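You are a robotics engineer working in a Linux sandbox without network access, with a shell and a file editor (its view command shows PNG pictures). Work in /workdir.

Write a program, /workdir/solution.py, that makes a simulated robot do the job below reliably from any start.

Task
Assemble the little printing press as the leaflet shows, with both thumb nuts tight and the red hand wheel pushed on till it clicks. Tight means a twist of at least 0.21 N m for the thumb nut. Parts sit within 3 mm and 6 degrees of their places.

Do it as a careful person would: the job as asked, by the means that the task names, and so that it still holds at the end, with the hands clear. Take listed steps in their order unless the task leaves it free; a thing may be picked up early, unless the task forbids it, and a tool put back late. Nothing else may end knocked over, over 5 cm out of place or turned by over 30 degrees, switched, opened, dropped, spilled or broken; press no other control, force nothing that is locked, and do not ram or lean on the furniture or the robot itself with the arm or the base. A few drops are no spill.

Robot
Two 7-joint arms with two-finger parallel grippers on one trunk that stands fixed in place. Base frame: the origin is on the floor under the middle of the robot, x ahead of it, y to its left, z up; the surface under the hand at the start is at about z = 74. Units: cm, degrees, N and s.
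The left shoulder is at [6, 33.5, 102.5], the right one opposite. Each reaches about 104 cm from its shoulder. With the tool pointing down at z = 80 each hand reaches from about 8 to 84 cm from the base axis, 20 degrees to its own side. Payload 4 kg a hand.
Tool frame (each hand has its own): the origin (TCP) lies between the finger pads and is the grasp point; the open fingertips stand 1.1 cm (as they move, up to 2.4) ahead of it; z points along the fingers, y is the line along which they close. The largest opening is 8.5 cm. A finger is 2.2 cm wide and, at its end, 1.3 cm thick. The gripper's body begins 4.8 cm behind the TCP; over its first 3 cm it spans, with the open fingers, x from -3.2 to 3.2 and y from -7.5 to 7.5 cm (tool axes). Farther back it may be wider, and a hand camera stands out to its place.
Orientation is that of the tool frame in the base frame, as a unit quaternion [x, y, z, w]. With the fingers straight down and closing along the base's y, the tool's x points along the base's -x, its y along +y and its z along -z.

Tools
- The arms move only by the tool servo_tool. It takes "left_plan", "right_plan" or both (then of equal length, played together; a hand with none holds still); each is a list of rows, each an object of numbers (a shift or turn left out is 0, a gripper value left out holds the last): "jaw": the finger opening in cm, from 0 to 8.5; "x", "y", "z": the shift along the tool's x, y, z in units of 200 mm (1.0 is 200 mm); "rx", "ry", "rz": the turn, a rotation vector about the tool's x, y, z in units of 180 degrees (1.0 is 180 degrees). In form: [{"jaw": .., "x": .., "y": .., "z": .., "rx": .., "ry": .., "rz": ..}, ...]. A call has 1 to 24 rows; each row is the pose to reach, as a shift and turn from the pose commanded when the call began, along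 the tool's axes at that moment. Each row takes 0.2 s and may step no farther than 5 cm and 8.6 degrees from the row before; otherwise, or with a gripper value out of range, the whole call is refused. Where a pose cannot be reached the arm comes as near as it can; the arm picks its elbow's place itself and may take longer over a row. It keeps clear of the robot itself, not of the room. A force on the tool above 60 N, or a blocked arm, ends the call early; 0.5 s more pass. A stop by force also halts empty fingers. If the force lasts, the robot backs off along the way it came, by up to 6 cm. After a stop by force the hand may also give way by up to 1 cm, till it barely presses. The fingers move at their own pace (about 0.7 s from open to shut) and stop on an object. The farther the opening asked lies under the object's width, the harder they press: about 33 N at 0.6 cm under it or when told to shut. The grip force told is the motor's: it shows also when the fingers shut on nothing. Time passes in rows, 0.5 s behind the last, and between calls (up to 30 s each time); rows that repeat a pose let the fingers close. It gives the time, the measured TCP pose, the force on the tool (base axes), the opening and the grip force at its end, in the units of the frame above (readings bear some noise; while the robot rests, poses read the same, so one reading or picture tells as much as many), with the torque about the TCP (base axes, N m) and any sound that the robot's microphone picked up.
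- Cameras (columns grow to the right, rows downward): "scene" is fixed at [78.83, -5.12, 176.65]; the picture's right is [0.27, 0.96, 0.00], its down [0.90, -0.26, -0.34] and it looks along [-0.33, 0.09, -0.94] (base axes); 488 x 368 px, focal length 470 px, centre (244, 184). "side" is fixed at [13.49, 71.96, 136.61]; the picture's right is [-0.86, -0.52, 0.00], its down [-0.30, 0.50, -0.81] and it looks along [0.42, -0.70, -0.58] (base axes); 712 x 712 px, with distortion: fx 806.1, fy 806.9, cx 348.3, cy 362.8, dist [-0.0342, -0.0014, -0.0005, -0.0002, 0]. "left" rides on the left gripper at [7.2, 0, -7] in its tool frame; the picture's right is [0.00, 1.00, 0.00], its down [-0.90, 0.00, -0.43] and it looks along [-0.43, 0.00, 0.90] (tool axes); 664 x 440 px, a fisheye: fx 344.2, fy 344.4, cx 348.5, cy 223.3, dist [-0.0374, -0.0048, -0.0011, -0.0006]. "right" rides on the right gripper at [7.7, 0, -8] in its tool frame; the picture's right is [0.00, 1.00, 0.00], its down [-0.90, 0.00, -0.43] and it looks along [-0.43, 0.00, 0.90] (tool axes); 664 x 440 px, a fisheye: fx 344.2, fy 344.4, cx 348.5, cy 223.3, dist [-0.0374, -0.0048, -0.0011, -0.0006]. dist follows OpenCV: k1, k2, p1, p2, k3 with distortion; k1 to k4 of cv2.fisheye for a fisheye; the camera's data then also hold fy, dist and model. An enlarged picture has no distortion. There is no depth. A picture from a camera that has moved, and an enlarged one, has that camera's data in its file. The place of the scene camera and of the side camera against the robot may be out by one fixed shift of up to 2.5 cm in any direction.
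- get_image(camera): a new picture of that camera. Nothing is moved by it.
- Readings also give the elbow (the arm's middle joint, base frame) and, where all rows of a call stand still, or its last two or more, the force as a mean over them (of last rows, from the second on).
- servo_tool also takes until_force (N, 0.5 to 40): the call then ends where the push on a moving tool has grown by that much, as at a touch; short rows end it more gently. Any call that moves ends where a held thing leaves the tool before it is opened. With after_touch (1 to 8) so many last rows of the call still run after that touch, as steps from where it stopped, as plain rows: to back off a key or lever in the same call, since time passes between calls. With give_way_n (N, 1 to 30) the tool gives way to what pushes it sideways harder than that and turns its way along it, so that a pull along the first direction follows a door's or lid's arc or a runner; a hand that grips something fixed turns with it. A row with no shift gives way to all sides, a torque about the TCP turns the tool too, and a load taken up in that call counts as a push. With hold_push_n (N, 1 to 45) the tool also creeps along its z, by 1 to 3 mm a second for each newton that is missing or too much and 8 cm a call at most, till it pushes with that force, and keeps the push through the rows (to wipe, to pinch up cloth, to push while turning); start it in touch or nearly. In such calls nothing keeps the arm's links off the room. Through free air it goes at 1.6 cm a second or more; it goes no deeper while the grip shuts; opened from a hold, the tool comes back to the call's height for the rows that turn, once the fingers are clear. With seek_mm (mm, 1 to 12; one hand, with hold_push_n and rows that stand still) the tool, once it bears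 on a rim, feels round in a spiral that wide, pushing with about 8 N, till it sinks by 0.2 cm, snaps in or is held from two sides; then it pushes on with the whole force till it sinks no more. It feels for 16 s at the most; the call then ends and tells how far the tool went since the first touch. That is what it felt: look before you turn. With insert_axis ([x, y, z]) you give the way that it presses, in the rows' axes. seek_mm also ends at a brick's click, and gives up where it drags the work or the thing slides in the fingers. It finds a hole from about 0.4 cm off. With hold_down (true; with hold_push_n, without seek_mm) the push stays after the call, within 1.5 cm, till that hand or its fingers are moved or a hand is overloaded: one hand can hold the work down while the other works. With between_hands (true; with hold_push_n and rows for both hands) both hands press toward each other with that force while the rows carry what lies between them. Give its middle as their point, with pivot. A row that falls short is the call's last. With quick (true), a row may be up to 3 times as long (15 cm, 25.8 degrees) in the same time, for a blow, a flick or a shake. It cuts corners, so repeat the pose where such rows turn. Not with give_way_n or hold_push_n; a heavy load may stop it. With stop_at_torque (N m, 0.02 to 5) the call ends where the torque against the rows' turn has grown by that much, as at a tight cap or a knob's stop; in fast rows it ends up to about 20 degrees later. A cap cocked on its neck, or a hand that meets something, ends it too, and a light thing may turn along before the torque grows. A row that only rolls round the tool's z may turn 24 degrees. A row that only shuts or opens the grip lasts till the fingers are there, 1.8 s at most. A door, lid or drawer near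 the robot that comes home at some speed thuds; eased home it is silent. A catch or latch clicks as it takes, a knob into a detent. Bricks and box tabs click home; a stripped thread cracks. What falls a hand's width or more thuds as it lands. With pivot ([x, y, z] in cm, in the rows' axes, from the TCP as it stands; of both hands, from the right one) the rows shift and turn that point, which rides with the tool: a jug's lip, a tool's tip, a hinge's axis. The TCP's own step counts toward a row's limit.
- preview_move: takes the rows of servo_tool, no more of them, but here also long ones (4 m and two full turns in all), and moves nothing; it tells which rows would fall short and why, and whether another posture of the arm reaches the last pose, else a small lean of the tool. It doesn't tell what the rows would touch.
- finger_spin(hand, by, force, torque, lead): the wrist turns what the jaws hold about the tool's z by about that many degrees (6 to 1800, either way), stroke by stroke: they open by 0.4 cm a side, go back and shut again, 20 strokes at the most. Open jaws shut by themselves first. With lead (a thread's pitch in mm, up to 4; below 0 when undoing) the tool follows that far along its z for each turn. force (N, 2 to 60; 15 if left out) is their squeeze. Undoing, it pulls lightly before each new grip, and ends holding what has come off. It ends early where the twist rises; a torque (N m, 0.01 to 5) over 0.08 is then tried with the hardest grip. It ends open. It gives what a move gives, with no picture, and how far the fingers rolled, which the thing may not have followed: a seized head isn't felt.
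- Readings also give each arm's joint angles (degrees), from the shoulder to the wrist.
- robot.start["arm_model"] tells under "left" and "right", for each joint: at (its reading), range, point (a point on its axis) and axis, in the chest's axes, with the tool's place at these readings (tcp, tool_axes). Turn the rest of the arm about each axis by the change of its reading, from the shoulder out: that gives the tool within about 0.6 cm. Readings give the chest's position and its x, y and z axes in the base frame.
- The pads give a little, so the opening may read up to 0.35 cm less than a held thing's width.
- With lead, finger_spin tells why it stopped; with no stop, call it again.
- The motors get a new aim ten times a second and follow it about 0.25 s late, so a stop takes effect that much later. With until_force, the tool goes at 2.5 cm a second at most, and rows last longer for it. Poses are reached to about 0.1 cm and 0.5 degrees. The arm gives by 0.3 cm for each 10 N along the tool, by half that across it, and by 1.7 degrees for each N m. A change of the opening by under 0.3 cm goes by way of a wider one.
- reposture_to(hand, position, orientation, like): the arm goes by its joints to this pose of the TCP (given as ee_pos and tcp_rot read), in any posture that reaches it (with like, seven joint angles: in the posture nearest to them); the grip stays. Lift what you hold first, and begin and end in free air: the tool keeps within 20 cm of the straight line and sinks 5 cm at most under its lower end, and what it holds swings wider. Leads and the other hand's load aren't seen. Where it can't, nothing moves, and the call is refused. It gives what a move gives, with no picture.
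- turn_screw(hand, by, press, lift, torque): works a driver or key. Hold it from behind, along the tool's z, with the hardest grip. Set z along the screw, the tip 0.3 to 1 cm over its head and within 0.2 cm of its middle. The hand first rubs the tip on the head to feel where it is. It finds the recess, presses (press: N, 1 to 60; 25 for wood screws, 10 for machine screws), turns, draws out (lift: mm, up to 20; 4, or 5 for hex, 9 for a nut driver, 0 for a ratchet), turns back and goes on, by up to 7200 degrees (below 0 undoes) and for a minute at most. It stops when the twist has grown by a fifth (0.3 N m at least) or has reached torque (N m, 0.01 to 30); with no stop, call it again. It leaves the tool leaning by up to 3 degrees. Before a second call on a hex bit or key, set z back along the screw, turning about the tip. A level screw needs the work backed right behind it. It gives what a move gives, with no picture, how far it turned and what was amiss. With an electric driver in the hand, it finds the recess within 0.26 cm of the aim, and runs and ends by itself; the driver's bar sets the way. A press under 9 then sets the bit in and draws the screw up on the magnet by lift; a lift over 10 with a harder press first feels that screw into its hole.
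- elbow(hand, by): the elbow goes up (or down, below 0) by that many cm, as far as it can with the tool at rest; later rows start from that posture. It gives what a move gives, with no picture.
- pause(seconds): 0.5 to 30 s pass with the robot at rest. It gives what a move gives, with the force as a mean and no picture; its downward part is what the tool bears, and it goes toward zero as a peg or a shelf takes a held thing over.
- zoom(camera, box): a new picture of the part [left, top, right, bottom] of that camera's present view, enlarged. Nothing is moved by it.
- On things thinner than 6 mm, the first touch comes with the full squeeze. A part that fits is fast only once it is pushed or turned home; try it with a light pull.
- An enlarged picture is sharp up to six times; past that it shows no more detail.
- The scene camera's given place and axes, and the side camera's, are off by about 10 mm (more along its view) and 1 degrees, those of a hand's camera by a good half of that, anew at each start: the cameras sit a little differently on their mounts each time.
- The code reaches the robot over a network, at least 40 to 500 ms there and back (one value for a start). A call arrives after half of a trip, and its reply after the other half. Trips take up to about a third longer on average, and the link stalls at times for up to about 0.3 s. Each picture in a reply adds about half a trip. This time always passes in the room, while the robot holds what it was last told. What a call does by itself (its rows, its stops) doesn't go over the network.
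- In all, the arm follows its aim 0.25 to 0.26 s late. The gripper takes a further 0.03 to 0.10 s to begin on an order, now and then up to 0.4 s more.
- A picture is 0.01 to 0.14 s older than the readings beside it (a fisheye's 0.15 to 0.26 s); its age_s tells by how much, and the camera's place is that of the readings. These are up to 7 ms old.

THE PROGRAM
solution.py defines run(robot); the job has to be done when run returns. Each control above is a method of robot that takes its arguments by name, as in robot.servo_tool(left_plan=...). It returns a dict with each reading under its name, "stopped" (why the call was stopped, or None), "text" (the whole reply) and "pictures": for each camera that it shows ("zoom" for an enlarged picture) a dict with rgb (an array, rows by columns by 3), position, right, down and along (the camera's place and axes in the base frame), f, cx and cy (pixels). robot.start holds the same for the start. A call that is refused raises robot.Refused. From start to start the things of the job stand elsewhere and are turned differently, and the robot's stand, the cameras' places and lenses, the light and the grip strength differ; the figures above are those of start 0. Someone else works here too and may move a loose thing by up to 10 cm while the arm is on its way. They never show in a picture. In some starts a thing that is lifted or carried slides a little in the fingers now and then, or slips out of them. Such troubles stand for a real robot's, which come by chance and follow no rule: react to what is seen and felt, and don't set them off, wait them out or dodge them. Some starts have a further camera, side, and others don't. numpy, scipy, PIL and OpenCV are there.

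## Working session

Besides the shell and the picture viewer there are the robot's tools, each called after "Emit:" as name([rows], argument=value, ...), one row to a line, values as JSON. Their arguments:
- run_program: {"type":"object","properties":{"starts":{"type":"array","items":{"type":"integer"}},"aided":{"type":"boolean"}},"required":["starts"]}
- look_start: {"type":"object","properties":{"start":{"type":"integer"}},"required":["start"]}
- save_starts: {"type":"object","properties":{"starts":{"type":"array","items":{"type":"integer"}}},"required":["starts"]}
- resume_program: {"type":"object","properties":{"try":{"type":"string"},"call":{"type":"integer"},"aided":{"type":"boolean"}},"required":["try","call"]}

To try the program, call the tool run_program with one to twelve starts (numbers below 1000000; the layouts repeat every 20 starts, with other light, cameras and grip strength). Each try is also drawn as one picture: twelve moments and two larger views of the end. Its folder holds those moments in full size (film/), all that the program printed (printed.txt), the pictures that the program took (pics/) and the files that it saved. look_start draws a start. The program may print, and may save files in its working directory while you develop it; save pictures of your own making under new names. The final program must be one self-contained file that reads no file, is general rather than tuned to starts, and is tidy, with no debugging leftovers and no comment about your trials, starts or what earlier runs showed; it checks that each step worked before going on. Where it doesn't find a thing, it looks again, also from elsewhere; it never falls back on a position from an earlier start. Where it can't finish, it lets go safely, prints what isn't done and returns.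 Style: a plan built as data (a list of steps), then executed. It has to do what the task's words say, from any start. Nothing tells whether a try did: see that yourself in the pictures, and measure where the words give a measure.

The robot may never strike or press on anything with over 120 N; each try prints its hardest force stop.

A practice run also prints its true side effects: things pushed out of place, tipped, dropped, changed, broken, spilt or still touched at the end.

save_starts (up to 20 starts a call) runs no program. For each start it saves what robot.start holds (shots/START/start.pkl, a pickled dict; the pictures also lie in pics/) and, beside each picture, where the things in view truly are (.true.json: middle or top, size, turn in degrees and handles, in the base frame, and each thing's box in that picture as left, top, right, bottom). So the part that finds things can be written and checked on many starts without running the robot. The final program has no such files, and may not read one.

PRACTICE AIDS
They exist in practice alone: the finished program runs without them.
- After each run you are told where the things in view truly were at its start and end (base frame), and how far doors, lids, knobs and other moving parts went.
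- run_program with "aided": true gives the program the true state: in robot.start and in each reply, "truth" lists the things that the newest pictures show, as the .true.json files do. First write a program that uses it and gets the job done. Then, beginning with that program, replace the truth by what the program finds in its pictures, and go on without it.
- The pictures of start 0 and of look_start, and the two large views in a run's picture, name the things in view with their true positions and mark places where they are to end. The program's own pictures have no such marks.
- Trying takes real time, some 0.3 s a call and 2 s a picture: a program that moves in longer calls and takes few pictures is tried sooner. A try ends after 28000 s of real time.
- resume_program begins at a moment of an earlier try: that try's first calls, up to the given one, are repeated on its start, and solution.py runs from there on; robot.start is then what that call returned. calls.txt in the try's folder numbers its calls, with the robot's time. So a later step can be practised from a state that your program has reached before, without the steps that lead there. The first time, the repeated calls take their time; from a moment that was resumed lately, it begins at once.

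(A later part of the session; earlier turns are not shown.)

Emit:
run_program(starts=[224,225,226,227,228,229,230,231,232,236,238,241])

```text
start 224: the program ran to its end; ended at 1323 s after 594 calls; force stops 0; side effects: none; picture: runs/021_start224/film.png
truly, at the start (base frame, cm): steel roller middle [38.2, 17.0, 76.6], turned -90.0 degrees; rubber roller middle [37.0, -17.0, 76.8], turned -90.0 degrees; press bed middle [48.5, 35.0, 75.1], turned -104.0 degrees; fern printing block middle [56.0, 13.0, 75.3], turned -179.0 degrees; brass bearing middle [30.5, 4.9, 75.4], turned -147.0 degrees; brass bearing middle [38.1, -34.6, 75.4], turned -171.0 degrees; top plate middle [48.5, -37.8, 75.1], turned -171.0 degrees; thumb nut middle [64.2, 28.9, 74.8], turned -108.0 degrees; thumb nut middle [48.1, -17.7, 75.4], turned 101.0 degrees; red hand wheel middle [34.6, -25.0, 77.9], turned -90.0 degrees; hand press frame middle [40.2, 0.0, 80.8], turned -90.0 degrees; beige project board middle [44.2, 0.0, 75.4], turned -90.0 degrees; printing press leaflet middle [71.7, -0.1, 87.3], turned -89.0 degrees
truly, at the end (base frame, cm): steel roller middle [40.2, 0.0, 77.3], turned -90.0 degrees; rubber roller middle [39.1, 0.0, 82.2], turned -90.0 degrees; press bed middle [40.2, 0.0, 79.3], turned -90.0 degrees; fern printing block middle [40.1, -5.6, 80.1], turned -90.0 degrees; brass bearing middle [44.5, -0.1, 83.6], turned -90.0 degrees; brass bearing middle [36.1, 0.0, 83.6], turned -90.0 degrees; top plate middle [40.2, -0.1, 84.9], turned -90.0 degrees; thumb nut middle [44.4, 2.0, 86.3], turned -145.0 degrees; thumb nut middle [36.0, -2.0, 86.3], turned 81.0 degrees; red hand wheel middle [33.1, 0.0, 82.2], turned -90.0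 degrees
The press is assembled.
calls 593 real 2418 cpu 226
peak MB 339

start 225: the program ran to its end; ended at 1468 s after 672 calls; force stops 0; side effects: none; picture: runs/021_start225/film.png
truly, at the start (base frame, cm): steel roller middle [48.2, 17.0, 76.6], turned -90.0 degrees; rubber roller middle [47.0, -17.0, 76.8], turned -90.0 degrees; press bed middle [67.0, 34.9, 75.1], turned 73.0 degrees; fern printing block middle [40.2, 7.0, 75.3], turned -110.0 degrees; brass bearing middle [41.6, 32.1, 75.4], turned -125.0 degrees; brass bearing middle [48.8, -24.0, 75.4], turned -34.0 degrees; top plate middle [62.1, -6.5, 75.1], turned 9.0 degrees; thumb nut middle [68.0, 18.5, 75.4], turned 121.0 degrees; thumb nut middle [62.6, -31.2, 75.4], turned 124.0 degrees; red hand wheel middle [44.6, -24.9, 77.9], turned -90.0 degrees; hand press frame middle [50.2, 0.0, 80.8], turned -90.0 degrees; beige project board middle [54.2, 0.0, 75.4], turned -90.0 degrees; printing press leaflet middle [81.2, 0.0, 87.3], turned -90.0 degrees
truly, at the end (base frame, cm): steel roller middle [50.1, 0.0, 77.3], turned -90.0 degrees; rubber roller middle [49.1, 0.0, 82.2], turned -90.0 degrees; press bed middle [50.1, 0.0, 79.3], turned -90.0 degrees; fern printing block middle [50.0, -5.6, 80.1], turned -90.0 degrees; brass bearing middle [54.4, 0.1, 83.6], turned -90.0 degrees; brass bearing middle [46.0, 0.1, 83.6], turned -90.0 degrees; top plate middle [50.1, 0.0, 84.9], turned 90.0 degrees; thumb nut middle [46.0, -2.0, 86.3], turned 110.0 degrees; thumb nut middle [54.4, 2.0, 86.3], turned 109.0 degrees; red hand wheel middle [43.0, 0.0, 82.2], turned -90.0 degrees
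lay the bed on the steel roller: the left arm was stopped: stopped in row 18 (left hand): the held thing left the tool; the commanded pose is now the measured one
set the top plate on the studs: the right arm was stopped: stopped in row 8 (right hand): the held thing left the tool; the commanded pose is now the measured one
The press is assembled.
calls 671 real 2646 cpu 255
peak MB 340

start 226: the program ran to its end; ended at 1657 s after 790 calls; force stops 0; side effects: none; picture: runs/021_start226/film.png
truly, at the start (base frame, cm): steel roller middle [38.2, 17.0, 76.6], turned -90.0 degrees; rubber roller middle [37.0, -17.0, 76.8], turned -90.0 degrees; press bed middle [55.6, 34.9, 75.1], turned 17.0 degrees; fern printing block middle [29.3, 27.8, 75.3], turned 160.0 degrees; brass bearing middle [49.3, 6.7, 75.4], turned -142.0 degrees; brass bearing middle [33.4, -32.8, 75.4], turned -154.0 degrees; top plate middle [55.7, -10.2, 75.1], turned 169.0 degrees; thumb nut middle [34.0, 34.0, 75.4], turned -29.0 degrees; thumb nut middle [46.8, -34.4, 75.4], turned -156.0 degrees; red hand wheel middle [34.6, -25.0, 77.9], turned -90.0 degrees; printing press leaflet middle [71.8, -1.6, 87.3], turned -91.0 degrees; hand press frame middle [40.2, 0.0, 80.8], turned -90.0 degrees; beige project board middle [44.2, 0.0, 75.4], turned -90.0 degrees
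truly, at the end (base frame, cm): steel roller middle [40.2, 0.0, 77.3], turned -90.0 degrees; rubber roller middle [39.1, 0.0, 82.2], turned -90.0 degrees; press bed middle [40.2, 0.0, 79.3], turned -90.0 degrees; fern printing block middle [40.2, -5.6, 80.1], turned -90.0 degrees; brass bearing middle [36.1, 0.0, 83.6], turned -90.0 degrees; brass bearing middle [44.5, 0.0, 83.6], turned -90.0 degrees; top plate middle [40.2, 0.0, 84.9], turned 90.0 degrees; thumb nut middle [36.0, -2.0, 86.3], turned -50.0 degrees; thumb nut middle [44.4, 2.0, 86.3], turned 115.0 degrees; red hand wheel middle [33.1, 0.0, 82.2], turned -90.0 degrees
lay the bed on the steel roller: the left arm was stopped: stopped in row 2 (left hand): the held thing left the tool; the commanded pose is now the measured one
set the fern block in the bed: the right arm was stopped: stopped in row 16 (right hand): the held thing left the tool; the commanded pose is now the measured one
slide the near bearing in: the left arm was stopped: stopped in row 1 (left hand): the held thing left the tool; the commanded pose is now the measured one
The press is assembled.
calls 789 real 2948 cpu 288
peak MB 341

start 227: the program ran to its end; ended at 1500 s after 670 calls; force stops 0; side effects: none; picture: runs/021_start227/film.png
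truly, at the start (base frame, cm): steel roller middle [33.2, 12.0, 76.6], turned -90.0 degrees; rubber roller middle [32.0, -22.0, 76.8], turned -90.0 degrees; press bed middle [49.1, 29.2, 75.1], turned 85.0 degrees; fern printing block middle [25.9, 20.4, 75.3], turned -54.0 degrees; brass bearing middle [28.0, 33.1, 75.4], turned 52.0 degrees; brass bearing middle [28.8, -35.7, 75.4], turned -13.0 degrees; top plate middle [48.0, -18.4, 75.1], turned -100.0 degrees; thumb nut middle [52.8, -2.4, 75.4], turned 137.0 degrees; thumb nut middle [41.9, -35.6, 75.4], turned -63.0 degrees; red hand wheel middle [29.6, -30.0, 77.9], turned -90.0 degrees; hand press frame middle [35.2, -5.0, 80.8], turned -90.0 degrees; beige project board middle [39.2, -5.0, 75.4], turned -90.0 degrees; printing press leaflet middle [66.2, -5.0, 87.3], turned -90.0 degrees
truly, at the end (base frame, cm): steel roller middle [35.3, -5.0, 77.3], turned -90.0 degrees; rubber roller middle [34.1, -5.0, 82.2], turned -90.0 degrees; press bed middle [35.1, -4.9, 79.3], turned -90.0 degrees; fern printing block middle [35.1, -10.5, 80.1], turned -90.0 degrees; brass bearing middle [39.4, -5.0, 83.6], turned 90.0 degrees; brass bearing middle [31.0, -5.0, 83.6], turned -90.0 degrees; top plate middle [35.1, -5.1, 84.9], turned -90.0 degrees; thumb nut middle [31.0, -7.0, 86.3], turned 109.0 degrees; thumb nut middle [39.4, -3.0, 86.3], turned -97.0 degrees; red hand wheel middle [28.0, -5.0, 82.2], turned -90.0 degrees
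The press is assembled.
calls 669 real 2699 cpu 233
peak MB 339

start 228: the program ran to its end; ended at 1812 s after 785 calls; force stops 0; side effects: none; picture: runs/021_start228/film.png
truly, at the start (base frame, cm): steel roller middle [38.2, 22.0, 76.6], turned -90.0 degrees; rubber roller middle [37.0, -12.0, 76.8], turned -90.0 degrees; press bed middle [53.6, 34.4, 75.1], turned -61.0 degrees; fern printing block middle [30.7, 12.7, 75.3], turned 8.0 degrees; brass bearing middle [41.6, 41.9, 75.4], turned -153.0 degrees; brass bearing middle [27.4, -25.0, 75.0], turned -97.0 degrees; top plate middle [53.6, 4.3, 75.1], turned -133.0 degrees; thumb nut middle [27.3, 33.5, 75.1], turned 5.0 degrees; thumb nut middle [29.4, 3.5, 75.4], turned 46.0 degrees; red hand wheel middle [34.6, -20.0, 77.9], turned -90.0 degrees; hand press frame middle [40.2, 5.0, 80.8], turned -90.0 degrees; beige project board middle [44.2, 5.0, 75.4], turned -90.0 degrees; printing press leaflet middle [71.7, 5.3, 87.3], turned -91.0 degrees
truly, at the end (base frame, cm): steel roller middle [40.3, 5.0, 77.3], turned -90.0 degrees; rubber roller middle [39.1, 5.0, 82.2], turned -90.0 degrees; press bed middle [40.2, 5.1, 79.3], turned -91.0 degrees; fern printing block middle [40.1, -0.5, 80.1], turned -91.0 degrees; brass bearing middle [36.0, 5.0, 83.6], turned -90.0 degrees; brass bearing middle [44.4, 5.0, 83.6], turned -90.0 degrees; top plate middle [40.1, 4.9, 84.9], turned -90.0 degrees; thumb nut middle [36.0, 3.0, 86.3], turned -129.0 degrees; thumb nut middle [44.4, 7.0, 86.3], turned 21.0 degrees; red hand wheel middle [33.0, 5.0, 82.2], turned -90.0 degrees; red t-shirt middle [41.2, -70.0, 74.2]
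lay the bed on the steel roller: the press bed has moved
slide the near bearing in: the bearing has slipped out of the fingers
slide the near bearing in: the left arm was stopped: stopped in row 1 (left hand): the held thing left the tool; the commanded pose is now the measured one
The press is assembled.
calls 784 real 3369 cpu 490
peak MB 377

start 229: the program ran to its end; ended at 2139 s after 882 calls; force stops 0; side effects: none; picture: runs/021_start229/film.png
truly, at the start (base frame, cm): steel roller middle [43.2, 22.0, 76.6], turned -90.0 degrees; rubber roller middle [42.0, -12.0, 76.8], turned -90.0 degrees; press bed middle [60.2, 29.0, 75.1], turned -90.0 degrees; fern printing block middle [37.2, 33.1, 75.3], turned 83.0 degrees; brass bearing middle [66.2, 31.9, 75.0], turned -62.0 degrees; brass bearing middle [56.5, -3.8, 75.4], turned 119.0 degrees; top plate middle [59.8, -21.1, 75.1], turned 150.0 degrees; thumb nut middle [51.1, 41.5, 75.4], turned -128.0 degrees; thumb nut middle [40.7, -32.8, 75.4], turned -104.0 degrees; red hand wheel middle [39.6, -19.9, 77.9], turned -90.0 degrees; hand press frame middle [45.2, 5.0, 80.8], turned -90.0 degrees; beige project board middle [49.2, 5.0, 75.4], turned -90.0 degrees; printing press leaflet middle [76.2, 5.0, 87.3], turned -90.0 degrees
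truly, at the end (base frame, cm): steel roller middle [45.2, 5.0, 77.3], turned -90.0 degrees; rubber roller middle [44.1, 5.0, 82.2], turned -90.0 degrees; press bed middle [45.2, 5.0, 79.3], turned -91.0 degrees; fern printing block middle [45.1, -0.6, 80.1], turned -90.0 degrees; brass bearing middle [41.0, 5.1, 83.6], turned -90.0 degrees; brass bearing middle [49.4, 5.0, 83.6], turned 90.0 degrees; top plate middle [45.1, 4.9, 84.9], turned 90.0 degrees; thumb nut middle [41.0, 3.0, 86.3], turned -141.0 degrees; thumb nut middle [49.4, 7.0, 86.3], turned -150.0 degrees; red hand wheel middle [38.1, 5.0, 82.2], turned -90.0 degrees
truly, parts that move: door lever turns from 0 (shut) to 40 (open) degrees: -0 at the start, -0 to -0 on the way, -0 at the end
lay the bed on the steel roller: the press bed has moved
set the fern block in the bed: the left arm was stopped: stopped in row 13 (left hand): the held thing left the tool; the commanded pose is now the measured one
slide the near bearing in: the fingers did not close on the bearing
The press is assembled.
calls 881 real 3689 cpu 575
peak MB 343

start 230: the program ran to its end; ended at 1679 s after 757 calls; force stops 0; side effects: none; picture: runs/021_start230/film.png
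truly, at the start (base frame, cm): steel roller middle [43.2, 22.0, 76.6], turned -90.0 degrees; rubber roller middle [42.0, -12.0, 76.8], turned -90.0 degrees; press bed middle [58.1, 26.4, 75.1], turned -57.0 degrees; fern printing block middle [46.0, 41.1, 75.3], turned -11.0 degrees; brass bearing middle [34.6, 16.1, 75.4], turned -44.0 degrees; brass bearing middle [58.5, -6.7, 75.4], turned -179.0 degrees; top plate middle [52.4, -21.3, 75.1], turned 102.0 degrees; thumb nut middle [52.4, 42.2, 75.4], turned 22.0 degrees; thumb nut middle [36.7, -30.1, 75.4], turned -39.0 degrees; red hand wheel middle [39.6, -19.9, 77.9], turned -90.0 degrees; hand press frame middle [45.2, 5.0, 80.8], turned -90.0 degrees; beige project board middle [49.2, 5.0, 75.4], turned -90.0 degrees; printing press leaflet middle [76.2, 5.0, 87.3], turned -90.0 degrees
truly, at the end (base frame, cm): steel roller middle [45.3, 5.0, 77.3], turned 90.0 degrees; rubber roller middle [44.1, 5.0, 82.2], turned -90.0 degrees; press bed middle [45.2, 5.0, 79.3], turned -90.0 degrees; fern printing block middle [45.1, -0.6, 80.1], turned -90.0 degrees; brass bearing middle [41.0, 5.0, 83.6], turned -90.0 degrees; brass bearing middle [49.4, 5.0, 83.6], turned -90.0 degrees; top plate middle [45.2, 5.1, 84.9], turned 90.0 degrees; thumb nut middle [49.4, 7.0, 86.3], turned -9.0 degrees; thumb nut middle [41.0, 3.0, 86.3], turned -70.0 degrees; red hand wheel middle [38.1, 5.0, 82.2], turned -90.0 degrees
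set the fern block in the bed: the fern block caught on its way in
set the fern block in the bed: the fern block does not sit in its place
slide the near bearing in: the fingers did not close on the bearing
The press is assembled.
calls 756 real 3076 cpu 315
peak MB 342

start 231: the program ran to its end; ended at 1692 s after 699 calls; force stops 0; side effects: none; picture: runs/021_start231/film.png
truly, at the start (base frame, cm): steel roller middle [43.2, 22.0, 76.6], turned -90.0 degrees; rubber roller middle [42.0, -12.0, 76.8], turned -90.0 degrees; press bed middle [60.2, 29.0, 75.1], turned -90.0 degrees; fern printing block middle [49.1, 31.1, 75.3], turned 142.0 degrees; brass bearing middle [51.3, 39.3, 75.4], turned -3.0 degrees; brass bearing middle [52.7, -7.3, 75.4], turned -46.0 degrees; top plate middle [50.4, -21.6, 75.1], turned 147.0 degrees; thumb nut middle [56.8, 15.1, 75.4], turned -89.0 degrees; thumb nut middle [47.7, -34.9, 74.9], turned 99.0 degrees; red hand wheel middle [39.6, -20.0, 77.9], turned -90.0 degrees; hand press frame middle [45.2, 5.0, 80.8], turned -90.0 degrees; beige project board middle [49.2, 5.0, 75.4], turned -90.0 degrees; printing press leaflet middle [76.2, 5.0, 87.3], turned -90.0 degrees
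truly, at the end (base frame, cm): steel roller middle [45.1, 4.9, 77.3], turned -90.0 degrees; rubber roller middle [44.1, 5.0, 82.2], turned -90.0 degrees; press bed middle [45.3, 5.1, 79.3], turned -90.0 degrees; fern printing block middle [45.3, -0.5, 80.1], turned -90.0 degrees; brass bearing middle [49.4, 4.9, 83.6], turned -90.0 degrees; brass bearing middle [41.0, 5.0, 83.6], turned -90.0 degrees; top plate middle [45.2, 5.0, 84.9], turned 90.0 degrees; thumb nut middle [41.0, 3.0, 86.3], turned -117.0 degrees; thumb nut middle [49.4, 7.0, 86.3], turned 77.0 degrees; red hand wheel middle [38.0, 5.0, 82.2], turned -90.0 degrees
set the top plate on the studs: the right arm was stopped: stopped in row 19 (right hand): the held thing left the tool; the commanded pose is now the measured one
set the top plate on the studs: the left arm was stopped: stopped in row 4 (left hand): the held thing left the tool; the commanded pose is now the measured one
The press is assembled.
calls 698 real 2916 cpu 299
peak MB 341

start 232: the program ran to its end; ended at 1453 s after 613 calls; force stops 0; side effects: none; picture: runs/021_start232/film.png
truly, at the start (base frame, cm): steel roller middle [43.2, 22.0, 76.6], turned -90.0 degrees; rubber roller middle [42.0, -12.0, 76.8], turned -90.0 degrees; press bed middle [54.8, 31.4, 75.1], turned -89.0 degrees; fern printing block middle [33.7, 20.6, 75.3], turned 26.0 degrees; brass bearing middle [63.9, 24.0, 75.4], turned 135.0 degrees; brass bearing middle [50.9, -9.6, 75.4], turned -110.0 degrees; top plate middle [57.6, -24.1, 75.1], turned 155.0 degrees; thumb nut middle [58.0, 14.7, 75.4], turned 49.0 degrees; thumb nut middle [43.1, -34.8, 75.2], turned 150.0 degrees; red hand wheel middle [39.6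, -19.9, 77.9], turned -90.0 degrees; hand press frame middle [45.2, 5.0, 80.8], turned -90.0 degrees; beige project board middle [49.2, 5.0, 75.4], turned -90.0 degrees; printing press leaflet middle [76.4, -0.1, 87.3], turned -90.0 degrees
truly, at the end (base frame, cm): steel roller middle [45.1, 5.1, 77.3], turned -90.0 degrees; rubber roller middle [44.1, 5.1, 82.2], turned -90.0 degrees; press bed middle [45.2, 5.1, 79.3], turned -90.0 degrees; fern printing block middle [45.1, -0.4, 80.1], turned -91.0 degrees; brass bearing middle [41.0, 5.1, 83.6], turned 90.0 degrees; brass bearing middle [49.4, 5.1, 83.6], turned -90.0 degrees; top plate middle [45.2, 5.1, 84.9], turned 90.0 degrees; thumb nut middle [41.0, 3.1, 86.3], turned -19.0 degrees; thumb nut middle [49.4, 7.0, 86.3], turned 108.0 degrees; red hand wheel middle [38.0, 5.1, 82.2], turned -90.0 degrees
The press is assembled.
calls 612 real 2529 cpu 219
peak MB 341

start 236: the program ran to its end; ended at 1428 s after 653 calls; force stops 0; side effects: none; picture: runs/021_start236/film.png
truly, at the start (base frame, cm): steel roller middle [43.2, 32.0, 76.6], turned -90.0 degrees; rubber roller middle [42.0, -2.0, 76.8], turned -90.0 degrees; press bed middle [59.3, 10.8, 75.1], turned 80.0 degrees; fern printing block middle [53.7, 51.5, 75.3], turned -104.0 degrees; brass bearing middle [55.0, 23.2, 75.4], turned 94.0 degrees; brass bearing middle [43.2, -21.4, 75.4], turned -115.0 degrees; top plate middle [54.4, -12.9, 75.1], turned -70.0 degrees; thumb nut middle [32.2, 30.7, 75.1], turned -102.0 degrees; thumb nut middle [33.3, -14.1, 75.4], turned -61.0 degrees; red hand wheel middle [39.6, -10.0, 77.9], turned -90.0 degrees; hand press frame middle [45.2, 15.0, 80.8],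 turned -90.0 degrees; beige project board middle [49.2, 15.0, 75.4], turned -90.0 degrees
truly, at the end (base frame, cm): steel roller middle [45.2, 15.0, 77.3], turned -90.0 degrees; rubber roller middle [44.1, 15.0, 82.2], turned -90.0 degrees; press bed middle [45.2, 15.0, 79.3], turned -90.0 degrees; fern printing block middle [45.2, 9.4, 80.1], turned -90.0 degrees; brass bearing middle [41.1, 15.0, 83.6], turned 90.0 degrees; brass bearing middle [49.5, 15.0, 83.6], turned -90.0 degrees; top plate middle [45.2, 15.0, 84.9], turned -90.0 degrees; thumb nut middle [41.0, 13.0, 86.3], turned -136.0 degrees; thumb nut middle [49.4, 17.0, 86.3], turned -100.0 degrees; red hand wheel middle [38.1, 15.0, 82.2], turned -90.0 degrees; red t-shirt middle [46.2, -60.0, 74.2]
set the top plate on the studs: the top plate does not sit in its place
The press is assembled.
calls 652 real 2568 cpu 228
peak MB 339

start 238: the program ran to its end; ended at 1411 s after 672 calls; force stops 0; side effects: none; picture: runs/021_start238/film.png
truly, at the start (base frame, cm): steel roller middle [48.2, 17.0, 76.6], turned -90.0 degrees; rubber roller middle [47.0, -17.0, 76.8], turned -90.0 degrees; press bed middle [67.6, 28.4, 75.1], turned -180.0 degrees; fern printing block middle [58.1, 16.9, 75.3], turned -133.0 degrees; brass bearing middle [43.2, 36.4, 75.4], turned 35.0 degrees; brass bearing middle [42.2, -33.7, 75.4], turned -160.0 degrees; top plate middle [60.2, -22.4, 75.1], turned -95.0 degrees; thumb nut middle [42.2, 22.5, 75.4], turned -17.0 degrees; thumb nut middle [60.9, -33.3, 75.4], turned -14.0 degrees; red hand wheel middle [44.6, -25.0, 77.9], turned -90.0 degrees; hand press frame middle [50.2, 0.0, 80.8], turned -90.0 degrees; beige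 project board middle [54.2, 0.0, 75.4], turned -90.0 degrees; printing press leaflet middle [81.2, 0.0, 87.3], turned -90.0 degrees
truly, at the end (base frame, cm): steel roller middle [50.1, -0.1, 77.3], turned -90.0 degrees; rubber roller middle [49.1, 0.0, 82.2], turned -90.0 degrees; press bed middle [50.2, 0.0, 79.3], turned -90.0 degrees; fern printing block middle [50.1, -5.5, 80.1], turned -90.0 degrees; brass bearing middle [46.0, 0.0, 83.6], turned 90.0 degrees; brass bearing middle [54.4, 0.0, 83.6], turned -90.0 degrees; top plate middle [50.1, 0.0, 84.9], turned -90.0 degrees; thumb nut middle [46.0, -2.0, 86.3], turned -39.0 degrees; thumb nut middle [54.4, 2.0, 86.3], turned -49.0 degrees; red hand wheel middle [43.0, 0.0, 82.2], turned -90.0 degrees
screw the far thumb nut tight: the thumb nut has slipped out of the fingers
The press is assembled.
calls 671 real 2587 cpu 230
peak MB 338

start 241: the program ran to its end; ended at 1480 s after 678 calls; force stops 0; side effects: none; picture: runs/021_start241/film.png
truly, at the start (base frame, cm): steel roller middle [38.2, 7.0, 76.6], turned -90.0 degrees; rubber roller middle [37.0, -27.0, 76.8], turned -90.0 degrees; press bed middle [40.7, 30.2, 75.1], turned 98.0 degrees; fern printing block middle [53.1, 8.5, 75.3], turned -7.0 degrees; brass bearing middle [40.7, 12.7, 75.4], turned -61.0 degrees; brass bearing middle [51.4, -12.2, 75.4], turned -42.0 degrees; top plate middle [46.0, -34.6, 75.1], turned 84.0 degrees; thumb nut middle [56.0, 0.6, 75.4], turned -32.0 degrees; thumb nut middle [51.0, -20.5, 75.4], turned -10.0 degrees; red hand wheel middle [34.6, -34.9, 77.9], turned -90.0 degrees; printing press leaflet middle [71.6, -7.9, 87.3], turned -91.0 degrees; hand press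 frame middle [40.2, -10.0, 80.8], turned -90.0 degrees; beige project board middle [44.2, -10.0, 75.4], turned -90.0 degrees
truly, at the end (base frame, cm): steel roller middle [40.2, -10.0, 77.3], turned -90.0 degrees; rubber roller middle [39.1, -10.0, 82.2], turned -90.0 degrees; press bed middle [40.2, -10.0, 79.3], turned -90.0 degrees; fern printing block middle [40.2, -15.6, 80.1], turned -90.0 degrees; brass bearing middle [44.4, -10.0, 83.6], turned -90.0 degrees; brass bearing middle [36.0, -9.9, 83.6], turned -90.0 degrees; top plate middle [40.1, -10.1, 84.9], turned 90.0 degrees; thumb nut middle [36.0, -12.0, 86.3], turned -86.0 degrees; thumb nut middle [44.4, -8.0, 86.3], turned -39.0 degrees; red hand wheel middle [33.0, -10.0, 82.2], turned -90.0 degrees
set the top plate on the studs: the top plate has moved
The press is assembled.
calls 677 real 2700 cpu 244
peak MB 340
```

```bash
cd /workdir; ls; cat dev/build.sh; wc -l src/*.py solution.py; mkdir -p dev/src_v7 && cp src/*.py dev/src_v7/; ls runs | tail -30
```

```text
dev
pics
runs
shots
solution.py
src
start0
#!/bin/bash
# build.sh [extra.py] ; REPLAY="('folder',n)" optional; CLEAN=1 for the bare program
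cd /workdir
if [ -n "$CLEAN" ]; then cat src/[a-z]_*.py | grep -v '#DBG$' > solution.py; exit; fi
{ cat src/[a-z]_*.py; [ -n "$1" ] && cat $1; echo "REPLAY=${REPLAY:-None}; DROPS=${DROPS:-None}; CAP=${CAP:-3000}"; cat dev/hook.py; } > solution.py
   173 src/a_geo.py
   421 src/b_view.py
   213 src/c_models.py
   277 src/d_arm.py
   326 src/e_bench.py
   519 src/f_job.py
  2025 solution.py
  3954 total
017_start208
017_start209
017_start210
017_start211
018_start211
019_start211
020_start212
020_start213
020_start214
020_start215
020_start216
020_start217
020_start218
020_start219
020_start220
020_start221
020_start222
020_start223
021_start224
021_start225
021_start226
021_start227
021_start228
021_start229
021_start230
021_start231
021_start232
021_start236
021_start238
021_start241
```

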